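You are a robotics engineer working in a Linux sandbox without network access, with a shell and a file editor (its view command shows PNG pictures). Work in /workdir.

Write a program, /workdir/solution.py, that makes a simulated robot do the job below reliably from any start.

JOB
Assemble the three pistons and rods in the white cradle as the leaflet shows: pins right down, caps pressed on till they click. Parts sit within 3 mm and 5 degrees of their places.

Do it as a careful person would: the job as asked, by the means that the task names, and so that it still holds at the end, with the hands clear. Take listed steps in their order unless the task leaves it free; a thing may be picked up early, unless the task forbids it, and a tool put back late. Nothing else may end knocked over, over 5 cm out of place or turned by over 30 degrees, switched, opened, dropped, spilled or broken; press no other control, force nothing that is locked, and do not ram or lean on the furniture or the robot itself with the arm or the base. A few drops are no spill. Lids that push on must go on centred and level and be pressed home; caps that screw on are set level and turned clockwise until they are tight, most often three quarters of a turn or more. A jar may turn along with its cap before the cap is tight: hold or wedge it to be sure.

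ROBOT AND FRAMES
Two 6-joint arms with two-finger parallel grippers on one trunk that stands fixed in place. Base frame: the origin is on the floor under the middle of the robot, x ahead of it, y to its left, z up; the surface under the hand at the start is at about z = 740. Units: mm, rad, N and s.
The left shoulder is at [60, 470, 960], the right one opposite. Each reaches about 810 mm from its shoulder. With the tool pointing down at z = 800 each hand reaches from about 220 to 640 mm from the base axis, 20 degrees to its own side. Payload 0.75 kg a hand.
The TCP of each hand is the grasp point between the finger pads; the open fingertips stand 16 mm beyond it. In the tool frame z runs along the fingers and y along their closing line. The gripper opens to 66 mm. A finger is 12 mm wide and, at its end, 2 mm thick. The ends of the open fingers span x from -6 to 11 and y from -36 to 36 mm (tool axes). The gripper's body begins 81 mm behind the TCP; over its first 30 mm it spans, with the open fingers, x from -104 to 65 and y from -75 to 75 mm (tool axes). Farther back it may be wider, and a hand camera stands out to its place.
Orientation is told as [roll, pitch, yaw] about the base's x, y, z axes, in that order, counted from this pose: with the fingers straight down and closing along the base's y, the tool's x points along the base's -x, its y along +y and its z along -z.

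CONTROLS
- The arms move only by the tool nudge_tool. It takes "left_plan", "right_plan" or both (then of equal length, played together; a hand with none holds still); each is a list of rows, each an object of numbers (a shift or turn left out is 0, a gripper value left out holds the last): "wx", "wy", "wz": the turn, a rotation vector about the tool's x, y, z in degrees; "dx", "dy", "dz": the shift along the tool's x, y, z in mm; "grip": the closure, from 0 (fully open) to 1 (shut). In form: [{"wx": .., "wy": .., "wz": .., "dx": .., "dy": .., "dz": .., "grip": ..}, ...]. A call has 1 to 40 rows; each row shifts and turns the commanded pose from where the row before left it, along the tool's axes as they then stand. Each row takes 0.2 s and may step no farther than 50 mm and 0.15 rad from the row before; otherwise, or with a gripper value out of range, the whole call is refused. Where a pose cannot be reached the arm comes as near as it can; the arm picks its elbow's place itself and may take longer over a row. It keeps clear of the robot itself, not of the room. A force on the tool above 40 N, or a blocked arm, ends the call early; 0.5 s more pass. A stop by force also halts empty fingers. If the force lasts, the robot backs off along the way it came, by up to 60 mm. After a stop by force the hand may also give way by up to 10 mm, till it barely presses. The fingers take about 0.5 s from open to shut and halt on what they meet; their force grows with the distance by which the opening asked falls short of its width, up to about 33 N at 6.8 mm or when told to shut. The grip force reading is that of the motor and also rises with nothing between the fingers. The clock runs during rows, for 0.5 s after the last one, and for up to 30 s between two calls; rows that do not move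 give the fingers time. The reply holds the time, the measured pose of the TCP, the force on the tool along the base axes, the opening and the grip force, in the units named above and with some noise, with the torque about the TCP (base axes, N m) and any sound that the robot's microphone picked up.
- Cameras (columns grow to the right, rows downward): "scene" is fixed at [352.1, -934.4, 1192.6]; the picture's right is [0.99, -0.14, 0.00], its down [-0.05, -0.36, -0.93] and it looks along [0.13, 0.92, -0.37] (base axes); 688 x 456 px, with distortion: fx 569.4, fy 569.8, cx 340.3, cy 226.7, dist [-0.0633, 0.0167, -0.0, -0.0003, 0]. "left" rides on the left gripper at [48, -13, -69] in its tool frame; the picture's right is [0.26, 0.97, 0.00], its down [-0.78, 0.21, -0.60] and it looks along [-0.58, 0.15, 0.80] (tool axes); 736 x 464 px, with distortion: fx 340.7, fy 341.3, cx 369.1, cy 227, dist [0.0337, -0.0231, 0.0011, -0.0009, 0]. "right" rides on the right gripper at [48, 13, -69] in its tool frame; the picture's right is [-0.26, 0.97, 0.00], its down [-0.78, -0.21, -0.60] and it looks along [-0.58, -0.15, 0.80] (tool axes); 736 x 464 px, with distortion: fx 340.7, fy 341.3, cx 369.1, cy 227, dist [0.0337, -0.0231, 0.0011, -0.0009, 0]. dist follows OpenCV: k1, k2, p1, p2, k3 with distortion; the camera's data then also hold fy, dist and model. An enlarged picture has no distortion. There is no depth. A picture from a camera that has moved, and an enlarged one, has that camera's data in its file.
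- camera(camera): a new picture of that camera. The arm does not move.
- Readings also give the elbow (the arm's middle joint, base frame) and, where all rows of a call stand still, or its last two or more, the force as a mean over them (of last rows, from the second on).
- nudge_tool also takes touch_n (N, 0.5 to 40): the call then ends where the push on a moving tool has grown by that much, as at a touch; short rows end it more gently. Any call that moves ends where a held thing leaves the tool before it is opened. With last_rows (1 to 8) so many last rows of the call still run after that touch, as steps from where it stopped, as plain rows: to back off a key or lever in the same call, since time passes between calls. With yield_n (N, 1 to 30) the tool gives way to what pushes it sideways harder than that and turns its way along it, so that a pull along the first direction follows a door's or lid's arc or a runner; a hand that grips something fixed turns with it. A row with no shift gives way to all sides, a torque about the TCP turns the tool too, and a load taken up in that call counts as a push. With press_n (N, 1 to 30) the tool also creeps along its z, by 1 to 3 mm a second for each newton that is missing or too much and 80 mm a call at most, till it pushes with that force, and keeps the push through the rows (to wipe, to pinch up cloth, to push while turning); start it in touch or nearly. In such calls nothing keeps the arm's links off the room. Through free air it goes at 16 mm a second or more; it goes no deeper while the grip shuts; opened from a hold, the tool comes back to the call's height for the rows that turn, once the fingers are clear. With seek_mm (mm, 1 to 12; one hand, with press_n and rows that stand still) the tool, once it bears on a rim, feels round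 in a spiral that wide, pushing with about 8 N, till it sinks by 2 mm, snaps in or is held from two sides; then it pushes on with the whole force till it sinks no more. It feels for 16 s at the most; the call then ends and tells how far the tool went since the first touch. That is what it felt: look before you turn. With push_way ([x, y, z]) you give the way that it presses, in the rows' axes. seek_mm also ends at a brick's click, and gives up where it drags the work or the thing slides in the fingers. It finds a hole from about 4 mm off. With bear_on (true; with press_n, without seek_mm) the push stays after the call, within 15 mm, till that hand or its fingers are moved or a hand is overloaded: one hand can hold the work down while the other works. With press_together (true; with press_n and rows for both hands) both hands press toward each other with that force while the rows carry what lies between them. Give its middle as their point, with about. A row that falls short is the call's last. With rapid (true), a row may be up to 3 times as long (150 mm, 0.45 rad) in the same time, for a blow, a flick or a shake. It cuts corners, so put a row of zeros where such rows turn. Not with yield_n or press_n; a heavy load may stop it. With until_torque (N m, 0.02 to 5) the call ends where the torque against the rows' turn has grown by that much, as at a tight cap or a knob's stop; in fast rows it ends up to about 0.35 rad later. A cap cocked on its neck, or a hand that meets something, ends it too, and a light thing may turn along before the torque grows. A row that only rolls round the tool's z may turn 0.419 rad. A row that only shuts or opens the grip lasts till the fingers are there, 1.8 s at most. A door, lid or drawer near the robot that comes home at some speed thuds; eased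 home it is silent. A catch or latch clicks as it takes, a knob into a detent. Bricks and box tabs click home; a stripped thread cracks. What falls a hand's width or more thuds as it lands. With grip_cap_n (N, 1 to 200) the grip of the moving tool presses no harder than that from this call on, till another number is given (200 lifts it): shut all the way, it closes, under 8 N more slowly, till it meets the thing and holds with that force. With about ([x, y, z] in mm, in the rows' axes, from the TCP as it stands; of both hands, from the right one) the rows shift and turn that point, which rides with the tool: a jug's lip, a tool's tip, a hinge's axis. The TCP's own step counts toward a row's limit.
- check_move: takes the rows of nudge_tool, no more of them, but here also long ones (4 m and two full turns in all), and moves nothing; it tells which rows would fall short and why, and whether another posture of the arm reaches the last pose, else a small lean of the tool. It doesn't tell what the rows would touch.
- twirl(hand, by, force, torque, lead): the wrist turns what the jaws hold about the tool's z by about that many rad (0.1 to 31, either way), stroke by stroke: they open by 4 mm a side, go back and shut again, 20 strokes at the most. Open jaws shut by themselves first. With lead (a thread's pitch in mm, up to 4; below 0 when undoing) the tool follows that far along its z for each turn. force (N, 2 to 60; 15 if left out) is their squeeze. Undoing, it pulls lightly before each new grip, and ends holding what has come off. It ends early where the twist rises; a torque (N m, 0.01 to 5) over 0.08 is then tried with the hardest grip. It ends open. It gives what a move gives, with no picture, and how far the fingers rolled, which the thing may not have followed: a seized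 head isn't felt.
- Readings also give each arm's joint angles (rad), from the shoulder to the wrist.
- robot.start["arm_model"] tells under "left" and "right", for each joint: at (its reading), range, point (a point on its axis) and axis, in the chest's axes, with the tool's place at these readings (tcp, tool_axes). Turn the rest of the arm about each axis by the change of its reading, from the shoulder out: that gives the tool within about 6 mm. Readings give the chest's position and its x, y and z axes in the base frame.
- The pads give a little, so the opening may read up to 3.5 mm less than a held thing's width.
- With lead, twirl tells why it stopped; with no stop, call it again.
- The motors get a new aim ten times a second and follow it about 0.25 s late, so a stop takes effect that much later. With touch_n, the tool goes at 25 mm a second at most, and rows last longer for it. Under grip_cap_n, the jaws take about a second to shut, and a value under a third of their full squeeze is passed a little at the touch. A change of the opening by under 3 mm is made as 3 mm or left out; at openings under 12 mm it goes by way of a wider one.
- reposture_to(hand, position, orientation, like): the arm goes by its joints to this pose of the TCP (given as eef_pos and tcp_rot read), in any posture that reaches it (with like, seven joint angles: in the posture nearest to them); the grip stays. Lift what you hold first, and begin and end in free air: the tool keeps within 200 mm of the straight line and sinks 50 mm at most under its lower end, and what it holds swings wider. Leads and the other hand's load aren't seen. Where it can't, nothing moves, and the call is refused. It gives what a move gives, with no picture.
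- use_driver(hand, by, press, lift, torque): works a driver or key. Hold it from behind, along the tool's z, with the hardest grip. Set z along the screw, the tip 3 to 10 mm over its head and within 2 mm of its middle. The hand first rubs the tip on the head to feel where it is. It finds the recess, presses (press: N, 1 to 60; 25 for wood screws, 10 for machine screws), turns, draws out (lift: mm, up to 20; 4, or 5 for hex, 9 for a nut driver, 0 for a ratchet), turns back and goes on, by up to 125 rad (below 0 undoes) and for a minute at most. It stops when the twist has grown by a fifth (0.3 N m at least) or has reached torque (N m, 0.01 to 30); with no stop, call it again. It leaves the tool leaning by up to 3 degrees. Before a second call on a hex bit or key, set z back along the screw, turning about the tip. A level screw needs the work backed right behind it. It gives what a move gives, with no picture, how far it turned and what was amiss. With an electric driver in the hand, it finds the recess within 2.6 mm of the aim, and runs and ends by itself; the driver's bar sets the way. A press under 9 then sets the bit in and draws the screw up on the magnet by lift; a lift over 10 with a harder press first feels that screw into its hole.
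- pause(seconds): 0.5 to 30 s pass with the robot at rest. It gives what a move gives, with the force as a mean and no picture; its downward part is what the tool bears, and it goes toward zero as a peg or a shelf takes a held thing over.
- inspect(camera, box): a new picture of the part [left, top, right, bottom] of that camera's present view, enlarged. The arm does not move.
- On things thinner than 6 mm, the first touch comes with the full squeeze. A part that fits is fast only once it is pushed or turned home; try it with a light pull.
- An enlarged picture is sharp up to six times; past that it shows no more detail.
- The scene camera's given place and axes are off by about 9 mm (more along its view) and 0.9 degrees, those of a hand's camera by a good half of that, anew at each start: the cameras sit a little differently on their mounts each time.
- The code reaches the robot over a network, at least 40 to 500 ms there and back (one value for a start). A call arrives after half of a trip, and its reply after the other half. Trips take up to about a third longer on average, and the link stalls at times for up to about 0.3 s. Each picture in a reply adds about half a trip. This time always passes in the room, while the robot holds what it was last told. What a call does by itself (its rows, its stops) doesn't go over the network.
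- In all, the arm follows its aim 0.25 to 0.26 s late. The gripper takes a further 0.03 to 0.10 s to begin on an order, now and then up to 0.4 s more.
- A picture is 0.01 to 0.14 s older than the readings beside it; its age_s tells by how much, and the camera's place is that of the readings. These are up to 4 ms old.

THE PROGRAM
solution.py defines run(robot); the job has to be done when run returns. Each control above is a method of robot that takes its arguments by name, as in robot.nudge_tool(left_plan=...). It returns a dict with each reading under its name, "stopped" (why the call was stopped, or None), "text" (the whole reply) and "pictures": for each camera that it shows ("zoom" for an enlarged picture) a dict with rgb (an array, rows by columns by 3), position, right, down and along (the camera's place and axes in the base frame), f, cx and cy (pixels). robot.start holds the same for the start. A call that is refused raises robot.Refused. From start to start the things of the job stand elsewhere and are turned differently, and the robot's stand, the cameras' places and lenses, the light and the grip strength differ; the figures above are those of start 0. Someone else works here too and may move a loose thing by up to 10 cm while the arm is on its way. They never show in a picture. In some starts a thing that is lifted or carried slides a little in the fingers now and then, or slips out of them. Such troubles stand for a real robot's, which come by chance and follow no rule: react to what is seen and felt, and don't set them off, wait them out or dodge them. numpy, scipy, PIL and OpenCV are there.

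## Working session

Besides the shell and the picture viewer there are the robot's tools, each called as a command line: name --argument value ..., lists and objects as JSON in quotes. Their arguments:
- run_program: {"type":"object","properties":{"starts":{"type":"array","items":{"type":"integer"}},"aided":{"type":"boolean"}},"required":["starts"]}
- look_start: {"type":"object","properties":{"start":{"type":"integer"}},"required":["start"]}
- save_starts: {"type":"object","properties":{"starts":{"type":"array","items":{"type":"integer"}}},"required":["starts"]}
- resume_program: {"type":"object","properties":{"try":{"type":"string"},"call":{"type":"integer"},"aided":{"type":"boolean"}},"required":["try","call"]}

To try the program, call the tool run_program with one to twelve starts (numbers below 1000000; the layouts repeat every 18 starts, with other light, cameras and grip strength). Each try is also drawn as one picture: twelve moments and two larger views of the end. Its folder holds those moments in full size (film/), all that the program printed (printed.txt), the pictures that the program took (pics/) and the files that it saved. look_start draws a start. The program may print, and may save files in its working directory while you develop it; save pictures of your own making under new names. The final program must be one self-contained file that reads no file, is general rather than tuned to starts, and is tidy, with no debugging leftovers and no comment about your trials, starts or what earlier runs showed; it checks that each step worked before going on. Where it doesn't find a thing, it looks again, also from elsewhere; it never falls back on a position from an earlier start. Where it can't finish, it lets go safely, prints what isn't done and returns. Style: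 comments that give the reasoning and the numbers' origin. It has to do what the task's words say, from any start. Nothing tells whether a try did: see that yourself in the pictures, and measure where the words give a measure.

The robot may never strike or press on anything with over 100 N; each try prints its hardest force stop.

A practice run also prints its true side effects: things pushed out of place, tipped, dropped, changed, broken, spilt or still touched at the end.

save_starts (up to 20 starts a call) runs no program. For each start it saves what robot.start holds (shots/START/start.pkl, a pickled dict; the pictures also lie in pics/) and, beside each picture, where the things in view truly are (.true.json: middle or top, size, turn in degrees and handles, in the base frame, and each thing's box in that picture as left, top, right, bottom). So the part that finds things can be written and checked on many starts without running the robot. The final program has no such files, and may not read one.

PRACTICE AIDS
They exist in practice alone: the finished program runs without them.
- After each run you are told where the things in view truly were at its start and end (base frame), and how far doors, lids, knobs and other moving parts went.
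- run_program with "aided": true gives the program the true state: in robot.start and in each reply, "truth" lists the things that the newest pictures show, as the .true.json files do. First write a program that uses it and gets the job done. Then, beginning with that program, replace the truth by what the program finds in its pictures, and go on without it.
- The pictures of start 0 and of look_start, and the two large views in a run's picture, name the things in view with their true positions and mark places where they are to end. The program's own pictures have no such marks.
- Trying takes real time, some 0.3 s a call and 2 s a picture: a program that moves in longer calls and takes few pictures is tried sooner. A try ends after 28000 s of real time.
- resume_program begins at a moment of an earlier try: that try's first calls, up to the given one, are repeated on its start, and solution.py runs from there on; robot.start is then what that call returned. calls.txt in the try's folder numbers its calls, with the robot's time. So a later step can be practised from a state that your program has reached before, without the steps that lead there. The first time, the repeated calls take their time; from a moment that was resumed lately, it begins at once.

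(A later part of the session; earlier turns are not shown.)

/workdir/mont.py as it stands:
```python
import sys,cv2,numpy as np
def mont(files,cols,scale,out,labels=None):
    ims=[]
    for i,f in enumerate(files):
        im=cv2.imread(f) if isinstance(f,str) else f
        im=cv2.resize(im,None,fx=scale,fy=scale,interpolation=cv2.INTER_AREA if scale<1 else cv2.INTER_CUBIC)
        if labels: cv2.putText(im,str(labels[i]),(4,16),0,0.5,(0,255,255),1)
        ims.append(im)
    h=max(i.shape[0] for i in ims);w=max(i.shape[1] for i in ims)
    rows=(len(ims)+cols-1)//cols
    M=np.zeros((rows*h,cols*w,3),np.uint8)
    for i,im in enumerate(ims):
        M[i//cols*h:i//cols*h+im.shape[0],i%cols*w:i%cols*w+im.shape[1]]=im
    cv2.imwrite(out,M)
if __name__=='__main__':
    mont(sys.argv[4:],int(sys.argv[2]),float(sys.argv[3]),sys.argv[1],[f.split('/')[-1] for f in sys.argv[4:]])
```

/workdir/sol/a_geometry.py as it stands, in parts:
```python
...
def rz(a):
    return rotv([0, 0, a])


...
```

```bash
cd /workdir && cat sol/c_models.py sol/d_vision.py
```

```text
# ------------------------------------------------------------------------------------------------ the things
# All sizes are in mm and were measured in enlarged pictures, by fitting these shapes to them.
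# Cradle axes: x along the lanes, 0 where they end at the seats; y = 0 on the middle lane; z = 0 on the table.

PITCH = 90.0        # from lane to lane
LANE = 28.06        # height of a lane's top
AXIS = 37.0         # height of a seated piston's axis
FLAT = 19.45        # from the piston's axis to its flats
BORE = 22.5         # from the piston's skirt end to its pin hole
HALF = 8.3          # half the thickness of rod and cap
SPAN = 106.0        # from the rod's split face to its eye


def seat(foot, stuff):
    """The trough and the end stop that hold a piston, as they stand on the cradle."""
    half = [(36, foot), (36, 28.4), (30.8, 28.4), (21.4, 17.5)]
    return [prism(half + [(-y, z) for y, z in half[::-1]], 0, 0.3, 33, stuff),
            prism([(52.9, foot), (62.8, foot), (62.8, 31.4), (56, 31.4), (52.9, 26)], 1, -20, 20, stuff)]


def cradle_model():
    lip = prism([(28.46, LANE - 1), (32, LANE - 1), (32, LANE + 3.4), (30.4, LANE + 3.4), (28.46, LANE + 0.5)],
                0, -163.2, -55.5, WHITE)
    lane = [box(-163.2, 0, -32, 32, 7, LANE, WHITE)] + paired([lip]) + seat(7, WHITE)
    bolts = [lathe([(6, 7), (5, 11)], 2, BLACK, (x, 45), 12) for x in (-153.2, 55.9)]
    plate = box(-168.4, 67.2, -134.8, 134.8, 0, 7, GREEN)
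    return Model([plate] + lane + paired(moved(lane, (0, PITCH, 0)) + bolts))


def piston_model():
    """x along the axis, from the skirt end to the crown; z along the pin hole."""
    wide = np.sqrt(29 ** 2 - FLAT ** 2)
    corners = np.array([(0, -wide), (35, -wide), (35, wide), (0, wide)]) - (BORE, 0)
    a = np.sort(np.r_[np.linspace(-np.pi, np.pi, 24, endpoint=False) + 0.01, np.arctan2(corners[:, 1], corners[:, 0])])
    way = np.c_[np.cos(a), np.sin(a)]
    rim = way * (np.where(way > 0, corners[2], corners[0]) / way).min(1, keepdims=True) + (BORE, 0)
    hole = way * 7.9 + (BORE, 0)
    wall = loft([laid(rim, 2, 9.55), laid(rim, 2, FLAT), laid(hole, 2, FLAT), laid(hole, 2, 9.55)], SHINY, True)
    end = np.degrees(np.arcsin(FLAT / 29))
    cheek = prism(np.r_[arc(29, -end, end, 9), [(21, FLAT), (21, -FLAT)]], 0, 0, 35, SHINY)
    bands = [35] + [37.6 + 4.7 * i + w for i in range(3) for w in (0, 1.4)] + [52]
    crown = lathe([(29, x) for x in bands], 0, [SHINY, BLACK] * 3 + [SHINY])
    return Model(paired([wall], 2) + paired([cheek]) + [crown])


def half_bearing(boss):
    """Half of the big end with its shell; x from the split face into the metal."""
    end = np.degrees(np.arcsin(boss / 23.7))
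    iron = np.r_[[(27.5, 0), (27.5, boss)], arc(23.7, end, 180 - end, 11), [(-27.5, boss), (-27.5, 0)],
                 arc(17.1, 180, 0, 15)]
    shell = np.r_[arc(17.1, 0, 180, 15), arc(15.8, 180, 0, 15)]
    return [prism(iron[:, ::-1], 2, -HALF, HALF, IRON), prism(shell[:, ::-1], 2, -HALF, HALF, COPPER)]


def rod_model():
    """x from the split face to the eye."""
    shank = prism([(19, -10), (SPAN - 10, -7), (SPAN - 10, 7), (19, 10)], 2, -6, 6, IRON)
    eye = lathe([(11.6, -HALF), (11.6, HALF), (8.1, HALF), (8.1, -HALF)], 2, IRON, (SPAN, 0), 24, True)
    stud = lathe([(1.8, -20.5), (2.8, -19.3), (2.8, 1)], 0, IRON, (22, 0), 12)
    return Model(half_bearing(13.6) + [shank, eye] + paired([stud]))


def finger_solids(opening):
    """Tool axes. The fingers toe in by 5.6 degrees, so that only their ends are the opening apart."""
    side = np.array([(-0.7, 15.6), (9.1, 15.6), (18, -27.3), (20.1, -37.8), (27.6, -45.6), (30.5, -52), (28, -59),
                     (20, -63), (-20, -63), (-26, -55), (-21.9, -43.9)])
    inner, outer = laid(side, 1, 0.098 * (15.6 - side[:, 1])), laid(side, 1, 2.2 + 0.416 * (15.6 - side[:, 1]))
    outer[:, 1] = np.minimum(outer[:, 1], 25)
    return paired(moved([loft([inner, outer], FINGER), box(-22, 20, 7, 24, -81, -62, FINGER)], (0, opening / 2, 0)))


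def hand_model(side, opening):
    """Fingers, rail, motor, the plate on the back, and the camera on its stalk."""
    camera = prism([(65.5, -79.5), (56.5, -67.3), (44.3, -76.5), (53.5, -88.7)], 1, -10, 10, FINGER)
    return Model(finger_solids(opening) + moved([camera, box(0, 55, -5, 5, -95, -85, FINGER)], (0, -14 * side, 0))
                 + [box(-30, 24, -75, 75, -111, -81, FINGER), box(-45, 35, -35, 35, -210, -111, FINGER),
                    prism([(-30, -111), (-58, -85), (-111, -85), (-111, -124), (-30, -150)], 1, -30, 30, FINGER)])


CRADLE, PISTON, ROD = cradle_model(), piston_model(), rod_model()
CAP = Model(moved(half_bearing(13.1), flip=(-1, 1, 1)))     # x = 0 on the split face, the metal behind it
PIN = Model([lathe([(4.3, -19), (6.3, -19), (7.5, -17.8), (7.5, 17.8), (6.3, 19), (4.3, 19)], 2, SHINY, n=24,
                   hollow=True)])
# A piston's or pin's share of its rack, in the part's own axes.
PISTON_RACK = Model(moved(seat(5, BROWN) + [box(-6, 68, -45, 45, -2, 5, BROWN)],
                          (0, 0, -AXIS)))
PIN_RACK = Model([box(-13, 13, -40, 40, -23, -5, BROWN)])
# The leaflet leans back at about 50 degrees, just behind the cradle.
LEAFLET, LEAFLET_PLACE = Model([box(0, 350, -260, 260, -4, 0, WHITE)]), pose(ry(-0.9), (80, -10, 0))


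# ------------------------------------------------------------------------------------------------ fitting shapes
# Everything is measured by laying a model's edges on the edges in a picture.

class View:
    """A picture without distortion."""

    def __init__(self, picture):
        self.rgb = np.asarray(picture["rgb"], np.float32)
        self.f, self.centre = float(picture["f"]), np.array([picture["cx"], picture["cy"]], float)
        self.size = np.array(self.rgb.shape[1::-1])
        self.blurs = {}

    def project(self, P):
        return self.f * P[..., :2] / np.maximum(P[..., 2:], 1.0) + self.centre

    def rays(self, uv):
        return np.c_[(uv - self.centre) / self.f, np.ones(len(uv))]

    def inside(self, uv, margin=3):
        return ((uv > margin) & (uv < self.size - 1 - margin)).all(-1)

    def blurred(self, stride):
        if stride not in self.blurs:
            self.blurs[stride] = cv2.GaussianBlur(self.rgb, (0, 0), 0.8 * stride)
        return self.blurs[stride]

    def sample(self, uv, stride):
        u, v = np.moveaxis(uv.astype(np.float32), -1, 0)
        return cv2.remap(self.blurred(stride), u, v, cv2.INTER_LINEAR, borderMode=cv2.BORDER_REPLICATE)


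class Shot:
    """The views from one place of a camera, and the fingers that stand in them."""

    def __init__(self, at, views, fingers):
        self.pose, self.views, self.fingers = at, views, fingers

    def placed(self, bodies):
        """The bodies as (model, pose in the camera's axes); the fingers come last."""
        return [(b.model, inv(self.pose) @ b.pose) for b in bodies] + [self.fingers]


def cast(placed, rays):
    """Depth, material, normal and index of what each ray meets first; where it meets nothing, the table."""
    n = len(rays)
    depth, stuff, normal, owner = np.full(n, 1e4), np.full(n, WOOD), np.zeros((n, 3)), np.full(n, -1)
    unit = rays / np.linalg.norm(rays, axis=1, keepdims=True)
    for k, (model, T) in enumerate(placed):
        mine = np.flatnonzero(np.linalg.norm(np.cross(unit, apply(T, model.middle)), axis=1) < model.radius)
        if not len(mine):
            continue
        P, N = apply(T, model.tris), model.normal @ T[:3, :3].T
        off = (N * P[:, 0]).sum(1)
        facing = np.flatnonzero((off < 0) & (P[..., 2].max(1) > 1))
        walls = np.cross(np.roll(P[facing], 1, 1), P[facing]).astype(np.float32)
        R = rays[mine].astype(np.float32)
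        r, t = np.nonzero((R @ walls[:, 0].T <= 0) & (R @ walls[:, 1].T <= 0) & (R @ walls[:, 2].T <= 0))
        r, t = mine[r], facing[t]
        z = off[t] / np.minimum((rays[r] * N[t]).sum(1), -1e-9)
        order = np.argsort(-z)
        order = order[z[order] < depth[r[order]]]
        r, t = r[order], t[order]
        depth[r], stuff[r], normal[r], owner[r] = z[order], model.stuff[t], N[t], k
    return depth, stuff, normal, owner


class Outline:
    """Points on those edges of placed[k] that show in a view, with the material on either side."""

    def __init__(self, view, placed, k, most=400):
        model, T = placed[k]
        A, B = apply(T, model.start), apply(T, model.start + model.piece)
        front = np.einsum("ij,ikj->ik", inv(T)[:3, 3] - model.start, model.flanks) > 0
        ua, ub = view.project(A), view.project(B)
        drawn = ((front[:, 0] != front[:, 1]) | (model.sharp & front[:, 0])) & (A[:, 2] > 15)
        length = np.linalg.norm(ub - ua, axis=1) * drawn * (view.inside(ua) | view.inside(ub))
        run = np.cumsum(length)
        step = max(3.0, run[-1] / (2 * most))
        marks = np.arange(step / 2, run[-1], step)
        i = np.searchsorted(run, marks)
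        P = model.start[i] + model.piece[i] * (1 - (run[i] - marks) / length[i])[:, None]
        uv, z = view.project(apply(T, P)), apply(T, P)[:, 2]
        across = (ub - ua)[i][:, ::-1] * (1, -1) / length[i][:, None]
        hits = cast(placed, view.rays(np.r_[uv, uv - across, uv + across]))
        depth, stuff, normal, owner = (a.reshape(3, len(P), *a.shape[1:]) for a in hits)
        # Where two solids of a model meet flush there is nothing to see.
        flush = ((stuff[1] == stuff[2]) & ((normal[1] * normal[2]).sum(1) > 0.85)
                 & (np.abs(depth[1] - depth[2]) < 2 + 8 * z / view.f))
        seen = view.inside(uv, 6) & (depth[0] > z - 0.4) & (owner[1:] == k).any(0) & ~flush
        self.points, self.across, self.stuff = P[seen], across[seen], stuff[1:, seen].T
        self.border = (owner[1] != owner[2])[seen]
        self.shown = seen.sum() * step * np.median(z) / view.f if seen.any() else 0.0     # mm of edge


def ramp(value, lo, hi):
    return np.clip((value - lo) / (hi - lo), 0, 1)


def likeness(rgb, stuff):
    """How well colours suit materials, 0 to 1; by hue wherever light and exposure may change."""
    total = rgb.sum(-1) + 12
    warm, green = (rgb[..., 0] - rgb[..., 2]) / total, (rgb[..., 1] - rgb[..., 0]) / total
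    grey = ramp(warm, 0.22, 0.15) * ramp(green, -0.12, -0.06)
    table = {WOOD: ramp(total, 60, 140) * (0.5 + 0.5 * ramp(warm, 0.06, 0.12)), WHITE: grey * ramp(total, 150, 250),
             GREEN: ramp(green, 0.02, 0.08), IRON: 0.3 + 0.7 * grey, COPPER: ramp(warm, 0.02, 0.15),
             SHINY: np.ones_like(warm), BLACK: ramp(total, 520, 350), BROWN: ramp(warm, 0.08, 0.16),
             FINGER: ramp(total, 360, 260)}
    return np.choose(np.broadcast_to(stuff, warm.shape), [table[k] for k in sorted(table)])


def colour_steps():
    """For each pair of materials, the way that the colour goes from one to the other; zero where it's not sure."""
    usual = {WOOD: (190, 140, 95), WHITE: (230, 222, 195), GREEN: (55, 120, 95), IRON: (90, 86, 88),
             COPPER: (170, 95, 40), BLACK: (25, 22, 20), BROWN: (105, 62, 38), FINGER: (35, 30, 25)}
    steps = np.zeros((9, 9, 3))
    for a, b in itertools.product(usual, repeat=2):
        steps[a, b] = np.subtract(usual[b], usual[a])
    for warm in (WOOD, BROWN, COPPER):      # iron may shine brighter than these, but never warmer
        steps[IRON, warm], steps[warm, IRON] = (1, 0, -1), (-1, 0, 1)
    for dark in (BLACK, FINGER):
        steps[dark, SHINY], steps[SHINY, dark] = 1, -1
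    return steps


STEPS = colour_steps()


def match(view, outline, uv, sigma):
    """For each outline point, how many pixels across it the likeliest edge lies, and its worth from 0 to 1."""
    stride = 1 if sigma < 4 else 2 if sigma < 10 else 4
    reach = int(np.ceil(2.5 * sigma / stride)) + 2
    offsets = np.arange(-reach - 3, reach + 4) * stride
    line = uv[:, None] + offsets[None, :, None] * outline.across[:, None]
    I = view.sample(line, stride)
    slope = (I[:, 4:-2] - I[:, 2:-4]) / 2
    a, b = outline.stuff.T
    strength = np.linalg.norm(slope, axis=2) * ((slope * STEPS[a, b][:, None]).sum(2) >= 0)
    suits = likeness(I[:, :-6], a[:, None]) * likeness(I[:, 6:], b[:, None]) * view.inside(line[:, 3:-3])
    lo, mid, hi = strength[:, :-2], strength[:, 1:-1], strength[:, 2:]
    # The grain of the pictures gives slopes of up to about 2.5 grey levels a pixel.
    worth = ((mid >= lo) & (mid > hi) & (mid > 2.5)) * mid / (mid + 8) * suits[:, 1:-1]
    offsets = offsets[4:-4]
    i, j = np.arange(len(uv)), np.argmax(worth * np.exp(-0.5 * (offsets / (sigma + 0.5)) ** 2), 1)
    peak = 0.5 * (lo - hi)[i, j] / np.minimum((lo - 2 * mid + hi)[i, j], -1e-6)
    return offsets[j] + stride * np.clip(peak, -0.5, 0.5), worth[i, j]


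class Fit:
    """Moves cameras and bodies till the modelled edges lie on the pictured ones.

    loose: {shot or body: how far off it may be, as a spread in its own axes}; marks: bodies that stay, but whose
    edges hold the cameras; scene: all bodies, for what hides what; reach: how far off the edges may lie, in mm.
    Afterwards, by body: share (of its visible edges that were found) and shown (mm of them); by shot or body:
    doubt (the covariance of its pose).
    """

    def __init__(self, shots, loose, marks, scene, reach):
        self.slot = {item: slice(6 * i, 6 * i + 6) for i, item in enumerate(loose)}
        first = {item: item.pose for item in loose}
        prior = np.diag(np.concatenate([sd ** -2.0 for sd in loose.values()]))
        traced = [b for b in scene if b in loose or b in marks]
        # The search narrows by a third each round, to the 0.2 mm by which the models' sharp edges are off.
        rounds = int(np.log(reach / 0.2) / 0.4) + 3
        for n in range(rounds):
            if n in (0, rounds // 2, rounds - 2):
                outlines = [(shot, view, body, Outline(view, shot.placed(scene), scene.index(body)))
                            for shot in shots for view in shot.views for body in traced]
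                outlines = [o for o in outlines if len(o[3].points) >= 5]
            rows = [self.rows(*o, max(0.2, reach * np.exp(-0.4 * n))) for o in outlines]
            J, r, worth = (np.concatenate(a) for a in zip(*rows, (np.zeros((0, len(prior))), [], [])))
            off, x = np.concatenate([gap(first[item], item.pose) for item in loose]), np.zeros(len(prior))
            for _ in range(5):
                # Wrong matches lose their weight; ten neighbouring points count as one measurement.
                weight = worth / (1 + 2 * (r - J @ x) ** 2) ** 2 / 10
                self.info = J.T @ (J * weight[:, None])
                x = np.linalg.solve(self.info + prior, J.T @ (weight * r) - prior @ off)
            for item in loose:
                item.pose = item.pose @ twist(x[self.slot[item]])
        covariance = np.linalg.inv(self.info + prior)
        self.doubt = {item: covariance[s, s] for item, s in self.slot.items()}
        self.shown, found = {b: 0.0 for b in traced}, {b: 0.0 for b in traced}
        for (_, _, body, outline), (J, r, worth) in zip(outlines, rows):
            self.shown[body] += outline.shown
            found[body] += outline.shown * np.mean((worth > 0.15) & (np.abs(r - J @ x) < 1.5))
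        self.share = {b: found[b] / max(self.shown[b], 1e-9) for b in traced}
        self.outlines, self.last = outlines, rows

    def rows(self, shot, view, body, outline, reach):
        """One outline's equations, in units of the search's width."""
        T = inv(shot.pose) @ body.pose
        P, n = apply(T, outline.points), outline.across
        sigma = np.clip(reach * view.f / np.median(P[:, 2]), 0.8, 40)
        r, worth = match(view, outline, view.project(P), sigma)
        g = view.f / P[:, 2:] * np.c_[n, -(n * P[:, :2]).sum(1) / P[:, 2]]
        J = np.zeros((len(P), 6 * len(self.slot)))
        if shot in self.slot:
            J[:, self.slot[shot]] = -np.c_[g, np.cross(P, g)]
        if body in self.slot:
            g = g @ T[:3, :3]
            J[:, self.slot[body]] = np.c_[g, np.cross(outline.points, g)]
        return J / sigma, r / sigma, worth


def search(shot, model, poses, reach, scene=(), keep=4):
    """Slides the model, at each of the poses, up to reach mm across the shot's last view; the best few poses.

    An edge counts for a place as far as it runs the same way as the model's edge, and against it where it
    crosses, so that clutter adds up to nothing.
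    """
    view, others = shot.views[-1], shot.placed(scene)
    depth = apply(inv(shot.pose) @ poses[0], model.middle)[2]
    # Shrunk to where a pixel is a 40th of the model's radius, as the poses are only that near the truth.
    scale = min(1.0, 40 * depth / (view.f * model.radius))
    small = cv2.GaussianBlur(cv2.resize(view.rgb, None, fx=scale, fy=scale, interpolation=cv2.INTER_AREA), (0, 0), 0.7)
    slope = (cv2.Sobel(small, -1, 1, 0) + 1j * cv2.Sobel(small, -1, 0, 1)) / 8
    field = (slope ** 2).sum(2)
    field = field / (np.abs(field) + 60)
    m = int(reach * view.f * scale / max(depth, 20)) + 1
    field = np.pad(cv2.GaussianBlur(np.dstack([field.real, field.imag]).astype(np.float32), (0, 0), 1.2),
                   ((m + 1, m + 1), (m + 1, m + 1), (0, 0)))
    found = []
    for T in poses:
        local = inv(shot.pose) @ T
        outline = Outline(view, [(model, local)] + others, 0, 150)
        if len(outline.points) < 15:
            continue
        uv = np.round((view.project(apply(local, outline.points)) + 0.5) * scale - 0.5).astype(int) + 1
        way = (outline.across @ (1, 1j)) ** 2 * np.where(outline.border, 1.0, 0.5)
        score = sum(field[v:v + 2 * m + 1, u:u + 2 * m + 1] @ np.float32([w.real, w.imag]) for (u, v), w in zip(uv, way))
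        v, u = np.unravel_index(np.argmax(score), score.shape)
        middle = apply(local, model.middle)
        slide = np.array([u - m, v - m, 0]) / scale * middle[2] / view.f
        found.append((score[v, u] / np.sqrt(len(uv)), shot.pose @ shift(*slide) @ local))
    return [T for _, T in sorted(found, key=lambda f: -f[0])[:keep]]
```

```bash
cd /workdir && cat sol/e_arm.py sol/f_cell.py
```

```text
# ------------------------------------------------------------------------------------------------ one arm

class Trouble(Exception):
    """A step went wrong in a way that a new look and a new try may mend."""


# By how much a joint comes to rest beside its aim (rad): sag, and friction against the way it last went. These are
# the means of slow moves to and fro; each arm goes on to learn its own.
SAG = np.array([0, 22, 7, 0, 2, 0]) / 1000
FRICTION = np.array([5.5, 16, 7, 3, 2, 4]) / 1000


def camera_pose(picture):
    axes = np.c_[picture["right"], picture["down"], picture["along"]]
    return pose(Rotation.from_matrix(axes).as_matrix(), picture["position"])


class Arm:
    """Takes and tells true poses: the readings are off by an angle at each joint, which calibrate() finds."""

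    def __init__(self, cell, name):
        self.cell, self.name, self.side = cell, name, SIDE[name]
        self.lens = cell.robot.start["pictures"][name]
        self.mount = inv(self.read_pose()) @ camera_pose(self.lens)
        self.offset, self.way = np.zeros(6), np.zeros(6)
        self.sag, self.friction = SAG.copy(), FRICTION.copy()
        self.load = self.hold = None        # the part in the fingers, and its pose in the tool's axes
        self.hands = {}
        self.take_up(self.read_joints() - self.sag)

    def read(self, what):
        return self.cell.reading[f"{self.name}_{what}"]

    def read_pose(self):
        return pose(Rotation.from_euler("xyz", self.read("tcp_rot")).as_matrix() @ DOWN, self.read("eef_pos"))

    def read_joints(self):
        """From the pose, which reads ten times finer than the joints' own readings."""
        return backward(self.side, self.read_pose())

    @property
    def joints(self):
        return self.read_joints() + self.offset

    @property
    def tool(self):
        return forward(self.side, self.joints)

    @property
    def opening(self):
        return self.read("gripper_width")

    def hand(self, opening=None):
        """Models of the fingers alone and of the whole hand."""
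        opening = round(2 * (self.opening if opening is None else opening)) / 2
        if opening not in self.hands:
            self.hands[opening] = Model(finger_solids(opening)), hand_model(self.side, opening)
        return self.hands[opening]

    def body(self):
        return Body(self.hand()[1], self.tool)

    def ease(self, T):
        """How far (rad) the joints at this pose stay from their limits and from a straight elbow or wrist."""
        q = backward(self.side, T)
        elbow = min(q[2], q[2] - self.offset[2]) - BEND
        q = q - self.offset
        return min(elbow, q[4], 2.2 - q[4], 1.25 - q[1], 2.2 - abs(q[3]), 3.1 - abs(q[5]))

    # -------------------------------------------------------------------------------------------- moving

    def take_up(self, aim):
        """Sets the commanded pose outright; rows are only steps from it."""
        T = forward(self.side, aim)
        turn = Rotation.from_matrix(T[:3, :3] @ DOWN).as_euler("xyz")
        self.cell.call("reposture_to", hand=self.name, position=T[:3, 3].tolist(), orientation=turn.tolist())
        self.aim = aim

    def send(self, aims, grip=None):
        """Commands these joint aims, one row each; steps that might be too long for a row are split."""
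        aims = [q for a, b in zip([self.aim, *aims], aims)
                for q in np.linspace(a, b, int(np.abs(b - a) @ (800, 800, 500, 300, 300, 300) / 45) + 2)[1:]]
        for first in range(0, len(aims), 40):
            batch = aims[first:first + 40]
            poses = [forward(self.side, q) for q in [self.aim, *batch]]
            steps = [gap(A, B) * spread(1, 180 / np.pi) for A, B in zip(poses, poses[1:])]
            rows = [dict(zip(("dx", "dy", "dz", "wx", "wy", "wz"), step.tolist())) for step in steps]
            if grip is not None:
                rows[0]["grip"] = float(grip)
            stopped = self.cell.call("nudge_tool", **{self.name + "_plan": rows})["stopped"]
            self.aim = batch[-1]
            if stopped:
                self.way[:] = 0
                self.take_up(self.read_joints() - self.sag)
                raise Trouble(f"the {self.name} arm was stopped: {stopped}")
        if self.load:
            self.load.pose = self.tool @ self.hold

    def open_to(self, opening):
        self.send([self.aim], grip=1 - opening / 66)

    def follow(self, path, speed):
        """Goes through true joint vectors, at up to speed mm a row, easing in and out."""
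        start = self.joints
        path = np.array([start, *path])
        poses = [forward(self.side, q) for q in path]
        # A turn counts as a shift at 300 mm from its axis.
        legs = [np.linalg.norm(gap(A, B) * spread(1, 300)) + 1e-6 for A, B in zip(poses, poses[1:])]
        run = np.r_[0, np.cumsum(legs)]
        n = int(np.ceil(1.6 * run[-1] / speed))
        marks = run[-1] * (1 - np.cos(np.pi * np.arange(n + 1) / n)) / 2
        rows = np.array([np.interp(marks, run, column) for column in path.T]).T
        aims = []
        for step, q in zip(np.diff(rows, axis=0), rows[1:]):
            self.way = np.clip(self.way + step / 0.001, -1, 1)
            aims.append(q - self.offset - self.sag + self.way * self.friction)
        self.send(aims)
        # What the joints that went far enough fell short by tells their sag at this posture.
        moved_far = np.abs(path[-1] - path[max(0, len(path) - 4)]) > 0.02
        self.sag += 0.5 * moved_far * np.clip(self.joints - path[-1], -0.01, 0.01) * (SAG > 0.005)

    def line(self, A, B):
        """True joint vectors along the straight line from one tool pose to another."""
        x = gap(A, B)
        n = int(np.linalg.norm(x * spread(1, 300)) / 10) + 1
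        return [backward(self.side, A @ twist(x * i / n)) for i in range(1, n + 1)]

    def settle(self, goal, point=(0, 0, 0), within=0.5, tries=10):
        """Brings a point of the tool to where it is at the goal, joint by joint; gives what is left, in mm."""
        want, stuck = backward(self.side, goal), np.zeros(6)
        for attempt in range(tries + 1):
            miss = apply(goal, point) - apply(self.tool, point)
            left = np.linalg.norm(miss)
            if attempt == tries or (left < within and np.linalg.norm(gap(self.tool, goal)[3:]) < 0.02):
                return left
            before = self.joints
            step = want - before
            lever = np.maximum(np.linalg.norm(jacobian(self.side, before, apply(goal, point))[:3], axis=0), 40)
            way = np.sign(step) * (np.abs(step) * lever > 0.4 * within)
            # A joint that turns back first has its friction to take up; one that has stuck gets a little more.
            stuck *= way == self.way
            extra = 0.8 * self.friction * (way - self.way) + 0.12 * self.friction * stuck * way
            self.send([self.aim + np.abs(way) * (step + extra)])
            self.way = np.where(way != 0, way, self.way)
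            stuck = (stuck + 1) * ((self.joints - before) * way < 0.3 * np.abs(step)) * np.abs(way)

    def glide(self, goal, speed=12):
        self.follow(self.line(self.tool, goal), speed)

    # -------------------------------------------------------------------------------------------- looking

    def shoot(self, *targets):
        """The whole view, and an enlarged one for each target (a place and how many mm across)."""
        camera, lens = self.tool @ self.mount, self.lens
        size = np.array(lens["rgb"].shape[1::-1])
        boxes = [[0, 0, *size]]
        for place, across in targets:
            P = apply(inv(camera), place)
            middle = lens["f"] * P[:2] / max(P[2], 1) + (lens["cx"], lens["cy"])
            # Enlarging shows more detail up to six times.
            half = size / 2 * np.clip(across * lens["f"] / max(P[2], 1) / size[1], 1 / 6, 1)
            if half[0] < 0.38 * size[0] and (middle > 0).all() and (middle < size).all():
                middle = np.clip(middle, half, size - half)
                boxes.append([*(middle - half), *(middle + half)])
        replies = [self.cell.call("inspect", camera=self.name, box=[int(v) for v in b]) for b in boxes]
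        return Shot(camera, [View(r["pictures"]["zoom"]) for r in replies], (self.hand()[0], inv(self.mount)))

    def sight(self, target, azimuth, tilt, distance):
        """The tool pose that shows a place in the upper part of the picture, which the fingers leave free."""
        R = lean(azimuth, tilt)
        ray = self.mount[:3, :3] @ (0, -0.34, 0.94)
        return pose(R, target - R @ (self.mount[:3, 3] + distance * ray))

    def bearing(self, place):
        """The azimuth of a place from this arm's shoulder."""
        way = np.asarray(place) - shoulder(self.side)
        return np.arctan2(way[1], way[0])


# ------------------------------------------------------------------------------------------------ the workplace

CAMERA_SPREAD = spread(0.7, 0.003)      # of a calibrated hand camera's pose, from the residuals of calibrations


def green_patch(shot):
    """Where on the table the largest patch of green lies, which is the cradle's plate; None if there is none."""
    view = shot.views[0]
    mask = (likeness(view.blurred(1), GREEN) > 0.5).astype(np.uint8)
    mask = cv2.morphologyEx(mask, cv2.MORPH_OPEN, np.ones((3, 3)))
    v, u = np.nonzero(mask)
    if len(u) < 300:
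        return None
    P = on_plane(shot, view, np.c_[u, v], TABLE + 7)
    # The leaflet's drawings are green too, but seem to lie farther off than any place that an arm can reach.
    P = P[P[:, 0] < 720]
    return (np.percentile(P, 3, axis=0) + np.percentile(P, 97, axis=0)) / 2 if len(P) > 300 else None


def on_plane(shot, view, uv, height):
    """Where the rays through these pixels come down to a height."""
    rays = view.rays(uv) @ shot.pose[:3, :3].T
    return shot.pose[:3, 3] + rays * ((height - shot.pose[2, 3]) / np.minimum(rays[:, 2], -1e-3))[:, None]


class Cell:
    """The robot and what is known of the things round it."""

    def __init__(self, robot):
        self.robot, self.reading, self.heard = robot, robot.start, ""
        self.cradle = self.leaflet = None
        self.racks, self.parts = [], []
        self.arms = [Arm(self, name) for name in SIDE]

    def call(self, control, **arguments):
        reply = getattr(self.robot, control)(**arguments)
        if "left_eef_pos" in reply:
            self.reading = reply
        return reply

    def other(self, arm):
        return self.arms[1 - self.arms.index(arm)]

    def things(self):
        return [b for b in (self.cradle, self.leaflet) if b] + self.racks + self.parts

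    def place_cradle(self, T):
        self.cradle = self.cradle or Body(CRADLE, T)
        self.cradle.pose = T
        self.leaflet = Body(LEAFLET, T @ LEAFLET_PLACE)

    # -------------------------------------------------------------------------------------------- keeping clear

    def clearance(self, points, bodies):
        """The least distance from these points to the table and to these bodies, up to 40 mm."""
        least = min(40.0, points[:, 2].min() - TABLE)
        for body in bodies:
            near = points[np.linalg.norm(points - body.middle, axis=1) < body.model.radius + least]
            if len(near):
                least = min(least, body.distance(near).min())
        return least

    def swept(self, arm, path, bodies):
        """The clearance of hand and load at each joint vector of a path."""
        points = arm.hand()[1].skin
        if arm.load:
            points = np.r_[points, apply(arm.hold, arm.load.model.skin)]
        return np.array([self.clearance(apply(forward(arm.side, q), points), bodies) for q in path])

    def routes(self, arm, goal):
        """Ways to a pose: up, across and down again, from the lowest to the highest."""
        for height in (0, 70, 100, 130, 170, 220):
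            A, B = (shift(z=max(0, TABLE + height - T[2, 3])) @ T for T in (arm.tool, goal))
            if min(arm.ease(A), arm.ease(B)) < min(0.15, arm.ease(arm.tool), arm.ease(goal)) - 0.01:
                continue
            qa, qb = backward(arm.side, A), backward(arm.side, B)
            across = np.linspace(qa, qb, int(np.abs(qb - qa).max() / 0.03) + 2)
            yield arm.line(arm.tool, A) + list(across[1:]) + arm.line(B, goal)

    def travel(self, arm, goal):
        """Takes a hand to a pose by the lowest way that keeps 18 mm clear, which is twice what the tool strays."""
        things, other = [b for b in self.things() if b is not arm.load], self.other(arm)
        for path in self.routes(arm, goal):
            room = self.swept(arm, path, things)
            # Near both ends the way only has to lead away from whatever is close there.
            rise = 3.0 * np.arange(len(path))
            if (room >= np.minimum(18, np.minimum(room[0] - 1 + rise, room[-1] - 1 + rise[::-1]))).all():
                break
        else:
            raise Trouble(f"no free way for the {arm.name} hand")
        if self.hands_meet(arm, path):
            self.park(other)
        arm.follow(path, 25 if arm.load else 36)

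    def hands_meet(self, arm, path):
        other, skin = self.other(arm).body(), arm.hand()[1].skin[::5]
        return any(other.distance(apply(forward(arm.side, q), skin)).min() < 45 for q in path[::-2])

    def park(self, arm):
        """Hand up and out to its own side."""
        goal = pose(lean(-0.3 * arm.side, 0), (340, 380 * arm.side, 960))
        if np.linalg.norm(arm.tool[:3, 3] - goal[:3, 3]) > 30:
            self.travel(arm, goal)

    # -------------------------------------------------------------------------------------------- calibration

    def fit_mount(self, arm, shots):
        """The camera's true place on the hand, from the fingers in its pictures; it is some 3 mm off each way."""
        best = None
        for guess in itertools.product((-3, 3), repeat=3):
            fingers = Body(Model(finger_solids(arm.opening)[::2]), np.eye(4))
            camera = Shot(shift(*guess) @ arm.mount, [s.views[0] for s in shots], (PIN, shift(z=-100)))
            fit = Fit([camera], {camera: spread(5, 0.006)}, [fingers], [fingers], 3.0)
            if best is None or fit.share[fingers] > best[0]:
                best = fit.share[fingers], camera.pose, fit.doubt[camera]
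            if best[0] > 0.6:
                break
        return best

    def find_cradle(self, arm):
        """The first sight of the cradle, while the camera's pose is still off by degrees."""
        for y, z in ((20, 960), (120, 1000), (-100, 1000)):
            self.travel(arm, pose(lean(-0.2 * arm.side, 0.1), (400, y * arm.side, z)))
            shot = arm.shoot()
            patch = green_patch(shot)
            if patch is None:
                continue
            guesses = [pose(rz(yaw), (*patch[:2], TABLE)) @ shift(50) for yaw in np.arange(-0.4, 0.41, 0.04)]
            fits = []
            for T in search(shot, CRADLE, guesses, 70):
                body = Body(CRADLE, T)
                fits.append((Fit([shot], {body: spread(30, 0.1)}, [], [body], 8.0).share[body], body.pose))
            share, T = max(fits, key=lambda f: f[0], default=(0, None))
            if share > 0.5:
                return shot, T
        raise Trouble("the cradle is not to be seen")

    def calibrate(self):
        """Finds each arm's joint offsets and camera mount, and the cradle, from views of the cradle."""
        sights, mounts = [], {}
        for arm in self.arms:
            self.park(self.other(arm))
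            shot, seen = self.find_cradle(arm)
            if self.cradle is None:
                self.place_cradle(pose(rz(heading(seen)), (*seen[:2, 3], TABLE)))
            share, arm.mount, doubt = self.fit_mount(arm, [shot])
            mounts[arm] = arm.mount, np.linalg.inv(doubt + np.diag(spread(0.2, 0.002) ** 2))
            shot.pose = self.cradle.pose @ inv(seen) @ shot.pose
            # Azimuth beside the bearing, tilt, distance and point of aim: the postures of the work, and some more.
            views = [None, (0, 0.1, 240, -90, 0), (0.1, 0.6, 200, -30, 45), (-0.7, 0.7, 190, -20, 60),
                     (-0.7, 0.3, 170, -70, 80), (0, 0.85, 180, 0, 10), (0.6, 0.4, 220, -80, 30),
                     (0, 0.35, 160, -120, 0), (-0.5, 0.9, 230, 0, 90), (-0.3, 0.1, 250, -100, 110)]
            for view in views:
                if view:
                    turn, tilt, distance, x, y = view
                    target = apply(self.cradle.pose, (x, y * arm.side, LANE))
                    goal = arm.sight(target, arm.bearing(target) - turn * arm.side, tilt, distance)
                    while arm.ease(goal) < 0.3 and goal[0, 3] > 350:
                        goal = shift(-8, 8 * arm.side) @ goal
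                    self.travel(arm, goal)
                    shot = arm.shoot()
                few = sum(s[0] is arm for s in sights) < 3
                fit = Fit([shot], {shot: spread(20, 0.05)}, [self.cradle], [self.cradle], 6.0 if few else 2.5)
                if fit.share[self.cradle] > 0.45:
                    sights.append((arm, arm.read_joints(), inv(self.cradle.pose) @ shot.pose,
                                   np.linalg.inv(fit.doubt[shot] + np.diag(spread(0.3, 0.0015) ** 2))))
                    self.solve(sights, mounts)
            if sum(s[0] is arm for s in sights) < 5:
                raise Trouble(f"the {arm.name} arm could not be calibrated")
        return sights

    def solve(self, sights, mounts):
        """Least squares for the cradle's pose, the offsets and the mounts, over all sights of the cradle so far."""
        level = pose(rz(heading(self.cradle.pose)), (*self.cradle.pose[:2, 3], TABLE))
        for _ in range(4):
            H, b = np.zeros((30, 30)), np.zeros(30)

            def add(columns, J, info, error):
                H[np.ix_(columns, columns)] += J.T @ info @ J
                b[columns] -= J.T @ info @ error

            add(np.r_[:6], np.eye(6), np.diag(spread((50, 50, 1), (1e-4, 1e-4, 0.1)) ** -2), gap(level, self.cradle.pose))
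            for arm, first in zip(self.arms, (6, 18)):
                add(np.r_[first:first + 6], np.eye(6), np.diag(spread(0.025, 0.06) ** -2), arm.offset)
                mount, info = mounts.get(arm, (arm.mount, np.eye(6)))
                add(np.r_[first + 6:first + 12], np.eye(6), info, gap(mount, arm.mount))
                for _, q, seen, info in (s for s in sights if s[0] is arm):
                    camera = forward(arm.side, q + arm.offset) @ arm.mount
                    J = np.kron(np.eye(2), camera[:3, :3].T) @ jacobian(arm.side, q + arm.offset, camera[:3, 3])
                    error = gap(self.cradle.pose @ seen, camera)
                    # A sight that disagrees with the rest counts for less.
                    doubted = info / (1 + error @ info @ error / 30 * (len(sights) > 4))
                    add(np.r_[:6, first:first + 12], np.c_[-adjoint(inv(seen)), J, np.eye(6)], doubted, error)
            x = np.linalg.solve(H, b)
            self.place_cradle(self.cradle.pose @ twist(x[:6]))
            for arm, first in zip(self.arms, (6, 18)):
                arm.offset = arm.offset + x[first:first + 6]
                arm.mount = arm.mount @ twist(x[first + 6:first + 12])
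```

```bash
cd /workdir && cat dev.py exp.py mk.sh lab2.py t14.py; ls; ls runs
```

```text
# ---- development only
import pickle, time, traceback, os
np.set_printoptions(precision=2, suppress=True, linewidth=190)
DEG = spread(1, 180 / np.pi)
NCALL = [0]
_call = Cell.call
def call(self, control, **a):
    r = _call(self, control, **a); NCALL[0] += 1
    if r['stopped']: print('STOP', NCALL[0], r['stopped'])
    known = ('t:', 'left_', 'right_', 'chest', 'left joints', 'right joints')
    if control != 'inspect':
        extra = [l for l in r['text'].split('\n') if l and not l.startswith(known)]
        if extra: print('  TEXT', NCALL[0], extra)
    return r
Cell.call = call
def overlay(fit, gamma=0.8):
    ims = {}
    for (shot, view, body, o), (J, r, w) in zip(fit.outlines, fit.last):
        im = ims.setdefault(id(view), np.ascontiguousarray((255 * np.clip(view.rgb / 255, 0, 1) ** gamma).astype(np.uint8)[..., ::-1]))
        uv = view.project(apply(inv(shot.pose) @ body.pose, o.points))
        for u, ok in zip(uv, (w > 0.15) & (np.abs(r) < 1.5)): cv2.circle(im, tuple((u * 16).astype(int).tolist()), 16, (255, 0, 0) if ok else (0, 0, 255), -1, cv2.LINE_AA, 4)
    return list(ims.values())
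def save_fit(fit, tag):
    for i, im in enumerate(overlay(fit)): cv2.imwrite(f'o{NCALL[0]:04d}_{tag}_{i}.jpg', im, [cv2.IMWRITE_JPEG_QUALITY, 85])
def report(cell, sights):
    print('cradle', cell.cradle.pose[:3, 3], np.degrees(heading(cell.cradle.pose)).round(2))
    for arm in cell.arms:
        E = np.array([gap(cell.cradle.pose @ s[2] @ inv(arm.mount), forward(arm.side, s[1] + arm.offset)) * DEG for s in sights if s[0] is arm])
        print(arm.name, len(E), 'off', (arm.offset * 1000).round(), 'mount', arm.mount[:3, 3], 'rms', np.sqrt((E ** 2).mean(0)), 'sag', (arm.sag * 1000).round())
def run(robot):
    cell=Cell(robot); arm=cell.arms[1]; cell.park(cell.arms[0])
    T=pose(lean(0.6,0.5),[500,-80,860]); cell.travel(arm,T); out=[]
    E=np.array([0.02,-0.5,0.6])
    for ax,ds in ((0,[0]*6),(2,range(26)),(1,range(26)),(0,range(26))):
        for d in ds:
            e=E.copy(); e[ax]+=d/1000; G=pose(Rotation.from_euler('xyz',e).as_matrix()@DOWN,T[:3,3]); q=backward(-1,G)
            b=np.array([.03,.06,.05,.05,.05,.05])
            arm.send([q-b]); arm.send([q-b*.5,q-b*.25,q-b*.1,q]); out.append((q,arm.read_joints(),e,arm.read('tcp_rot'),arm.read('eef_pos')))
    pickle.dump(out,open('settle.pkl','wb'))
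#!/bin/bash
# mk.sh [extra files]: builds solution.py
cd /workdir; cat sol/[a-y]_*.py "$@" > solution.py; python3 -c "import solution"
import glob,json,os,pickle,sys,time
for f in sorted(glob.glob('/workdir/sol/[a-y]_*.py')): exec(compile(open(f).read(),f,'exec'))
from mont import mont
np.set_printoptions(precision=2,suppress=True,linewidth=170)
def loadpic(f):
    c=json.load(open(f.replace('.png','.json'))); c['rgb']=cv2.imread(f)[...,::-1]
    if 'dist' in c:
        K=np.array([[c['f'],0,c['cx']],[0,c['fy'],c['cy']],[0,0,1]]); K2=K.copy(); K2[1,1]=c['f']
        c['rgb']=cv2.undistort(np.ascontiguousarray(c['rgb']),K,np.array(c['dist']),None,K2)
    return c
def campose(c): return pose(Rotation.from_matrix(np.c_[c['right'],c['down'],c['along']]).as_matrix(),c['position'])
def overlay(fit,gamma=0.8):
    ims={}
    for (shot,view,body,o),(J,r,w) in zip(fit.outlines,fit.last):
        im=ims.setdefault(id(view),np.ascontiguousarray((255*np.clip(view.rgb/255,0,1)**gamma).astype(np.uint8)[...,::-1]))
        uv=view.project(apply(inv(shot.pose)@body.pose,o.points))
        for u,ok in zip(uv,(w>0.15)&(np.abs(r)<1.5)): cv2.circle(im,tuple((u*16).astype(int)),16,(255,0,0) if ok else (0,0,255),-1,cv2.LINE_AA,4)
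    return list(ims.values())
from lab2 import *
np.set_printoptions(precision=0)
L=pickle.load(open(sys.argv[1]+'/settle.pkl','rb'))
Q=np.array([(q-a)*1000 for a,q,*_ in L]); E=np.array([(np.array(r)-e)*1000 for _,_,e,r,_ in L]); P=np.array([l[4] for l in L])
im=np.full((900,1400,3),255,np.uint8)
for j,A in enumerate(list(Q.T)+list(E.T)+list(P.T*5)):
    y0=j//2*150+75; x=j%2*700+10+np.arange(len(A))*680/len(A)
    cv2.polylines(im,[np.c_[x,y0-(A-A.mean())*5].astype(np.int32)],False,(0,0,255),1)
    for k in (6,32,58): cv2.line(im,(int(x[k]),y0-50),(int(x[k]),y0+50),(200,200,200))
    cv2.putText(im,f'{"q1 q2 q3 q4 q5 q6 roll pitch yaw x y z".split()[j]} sd {A.std():.1f}',(j%2*700+20,y0-55),0,.5,(0,0,0))
cv2.imwrite('viz/m1.png',im)
cr.pkl
cr2.pkl
dev.py
dry.py
exp.py
fg.pkl
geo.py
kin0.pkl
kin11.pkl
kin4.pkl
lab.py
lab2.py
log.pkl
mk.sh
mont.py
parts.pkl
pics
runs
shots
sol
solution.py
src
start0
t1.py
t10.py
t11.py
t12.py
t13.py
t14.py
t2.py
t3.py
t4.py
t5.py
t6.py
t7.py
t8.py
t9.py
viz
002_start1
003_start0
004_start11
004_start8
005_start0
006_start0
007_start0
008_start0
009_start0
009_start11
009_start4
010_start0
011_start0
012_start0
013_start0
013_start11
014_start0
015_start0
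```

```bash
cd /workdir
ls shots/0 shots/0/pics; python3 - <<'E'
import json,glob
t=json.load(open(glob.glob('shots/0/pics/*scene.true.json')[0]))
print(json.dumps(t)[:1500])
for s in range(18):
    T={}
    for f in glob.glob(f'shots/{s}/pics/*.true.json'):
        t=json.load(open(f)); t=t if isinstance(t,list) else t.get('things',t)
        for e in t: T[e['name']]=e
    print(s,[(k,[round(v) for v in e.get('middle',e.get('top'))],e.get('turn')) for k,e in T.items() if 'cradle' in k or 'rack' in k or 'jig' in k])
E
```

```text
shots/0:
pics
start.pkl

shots/0/pics:
000_left.json
000_left.png
000_left.true.json
000_right.json
000_right.png
000_right.true.json
000_scene.json
000_scene.png
000_scene.true.json
{"time_s": 0.0, "things": [{"name": "piston", "centre": [571.0, 422.0, 779.0], "size": [58.0, 52.0, 58.0], "yaw": -83.0, "tilt": 0, "foot_top_z": [750.0, 808.0], "box": [336, 165, 363, 187]}, {"name": "connecting rod", "centre": [641.0, -169.0, 748.0], "size": [55.0, 17.0, 138.0], "yaw": -83.0, "tilt": 90, "foot_top_z": [740.0, 757.0], "box": [406, 288, 494, 318]}, {"name": "gudgeon pin", "centre": [445.0, 344.0, 763.0], "size": [15.0, 15.0, 38.0], "yaw": -83.0, "tilt": 0, "foot_top_z": [744.0, 781.0], "box": [298, 186, 305, 198]}, {"name": "piston", "centre": [582.0, 332.0, 779.0], "size": [58.0, 52.0, 58.0], "yaw": -83.0, "tilt": 0, "foot_top_z": [750.0, 808.0], "box": [346, 174, 375, 199]}, {"name": "connecting rod", "centre": [696.0, -252.0, 748.0], "size": [55.0, 17.0, 138.0], "yaw": -97.0, "tilt": 90, "foot_top_z": [740.0, 757.0], "box": [456, 311, 554, 341]}, {"name": "gudgeon pin", "centre": [451.0, 296.0, 763.0], "size": [15.0, 15.0, 38.0], "yaw": -83.0, "tilt": 0, "foot_top_z": [744.0, 781.0], "box": [303, 193, 309, 205]}, {"name": "piston", "centre": [593.0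, 243.0, 779.0], "size": [58.0, 52.0, 58.0], "yaw": -83.0, "tilt": 0, "foot_top_z": [750.0, 808.0], "box": [357, 186, 387, 212]}, {"name": "connecting rod", "centre": [640.0, -374.0, 748.0], "size": [55.0, 17.0, 138.0], "yaw": -62.0, "tilt": 90, "foot_top_z": [740.0, 757.0], "box": [452, 354, 543, 414]}, {"name": "gudgeon pin", "centre": [457.0, 249.0, 763.0], "size": [15.0, 15.0, 38.0], "yaw": -83.0, "tilt": 0, 
0 []
1 []
2 []
3 []
4 []
5 []
6 []
7 []
8 []
9 []
10 []
11 []
12 []
13 []
14 []
15 []
16 []
17 []
```

```bash
cd /workdir && python3 - <<'E'
import json,glob,pickle
import numpy as np
from lab2 import *
out={}
for s in range(18):
    T=[]
    for f in glob.glob(f'shots/{s}/pics/*.true.json'):
        for e in json.load(open(f))['things']:
            if not any(e['name']==o['name'] and np.linalg.norm(np.subtract(e['centre'],o['centre']))<3 for o in T): T.append(e)
    P=sorted([e for e in T if e['name']=='piston'],key=lambda e:e['centre'][1])
    yaw=np.radians(P[0]['yaw']+90)
    o=np.array(P[0]['centre'][:2])-rz(yaw)[:2,:2]@(8,208)
    print(s,o.round(),P[0]['yaw']+90,sorted({e['name'] for e in T}),len(T))
    out[s]=(o,yaw,T)
pickle.dump(out,open('layouts.pkl','wb'))
E
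```

```text
0 [610.  36.] 7.0 ['big-end cap', 'connecting rod', 'gudgeon pin', 'piston'] 12
1 [609. -37.] 1.0 ['big-end cap', 'connecting rod', 'gudgeon pin', 'piston'] 12
2 [609. -36.] 2.0 ['big-end cap', 'connecting rod', 'gudgeon pin', 'piston'] 12
3 [601. -15.] 4.0 ['big-end cap', 'connecting rod', 'gudgeon pin', 'piston'] 12
4 [619. -14.] 5.0 ['big-end cap', 'connecting rod', 'gudgeon pin', 'piston'] 12
5 [602. -26.] 2.0 ['big-end cap', 'connecting rod', 'gudgeon pin', 'piston'] 12
6 [609.  15.] 6.0 ['big-end cap', 'connecting rod', 'gudgeon pin', 'piston'] 12
7 [600.  -2.] 4.0 ['big-end cap', 'connecting rod', 'gudgeon pin', 'piston'] 12
8 [615. -26.] 3.0 ['big-end cap', 'connecting rod', 'gudgeon pin', 'piston'] 12
9 [600.  15.] 6.0 ['big-end cap', 'connecting rod', 'gudgeon pin', 'piston'] 12
10 [609.  15.] 6.0 ['big-end cap', 'connecting rod', 'gudgeon pin', 'piston'] 12
11 [617. -43.] 0.0 ['big-end cap', 'connecting rod', 'gudgeon pin', 'piston'] 12
12 [610.  20.] 5.0 ['big-end cap', 'connecting rod', 'gudgeon pin', 'piston'] 12
13 [612. -22.] 1.0 ['big-end cap', 'connecting rod', 'gudgeon pin', 'piston'] 12
14 [608.  -8.] 5.0 ['big-end cap', 'connecting rod', 'gudgeon pin', 'piston'] 12
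15 [598. -16.] 3.0 ['big-end cap', 'connecting rod', 'gudgeon pin', 'piston'] 12
16 [612. -26.] 0.0 ['big-end cap', 'connecting rod', 'gudgeon pin', 'piston'] 12
17 [600. -39.] 0.0 ['big-end cap', 'connecting rod', 'gudgeon pin', 'piston'] 12
```

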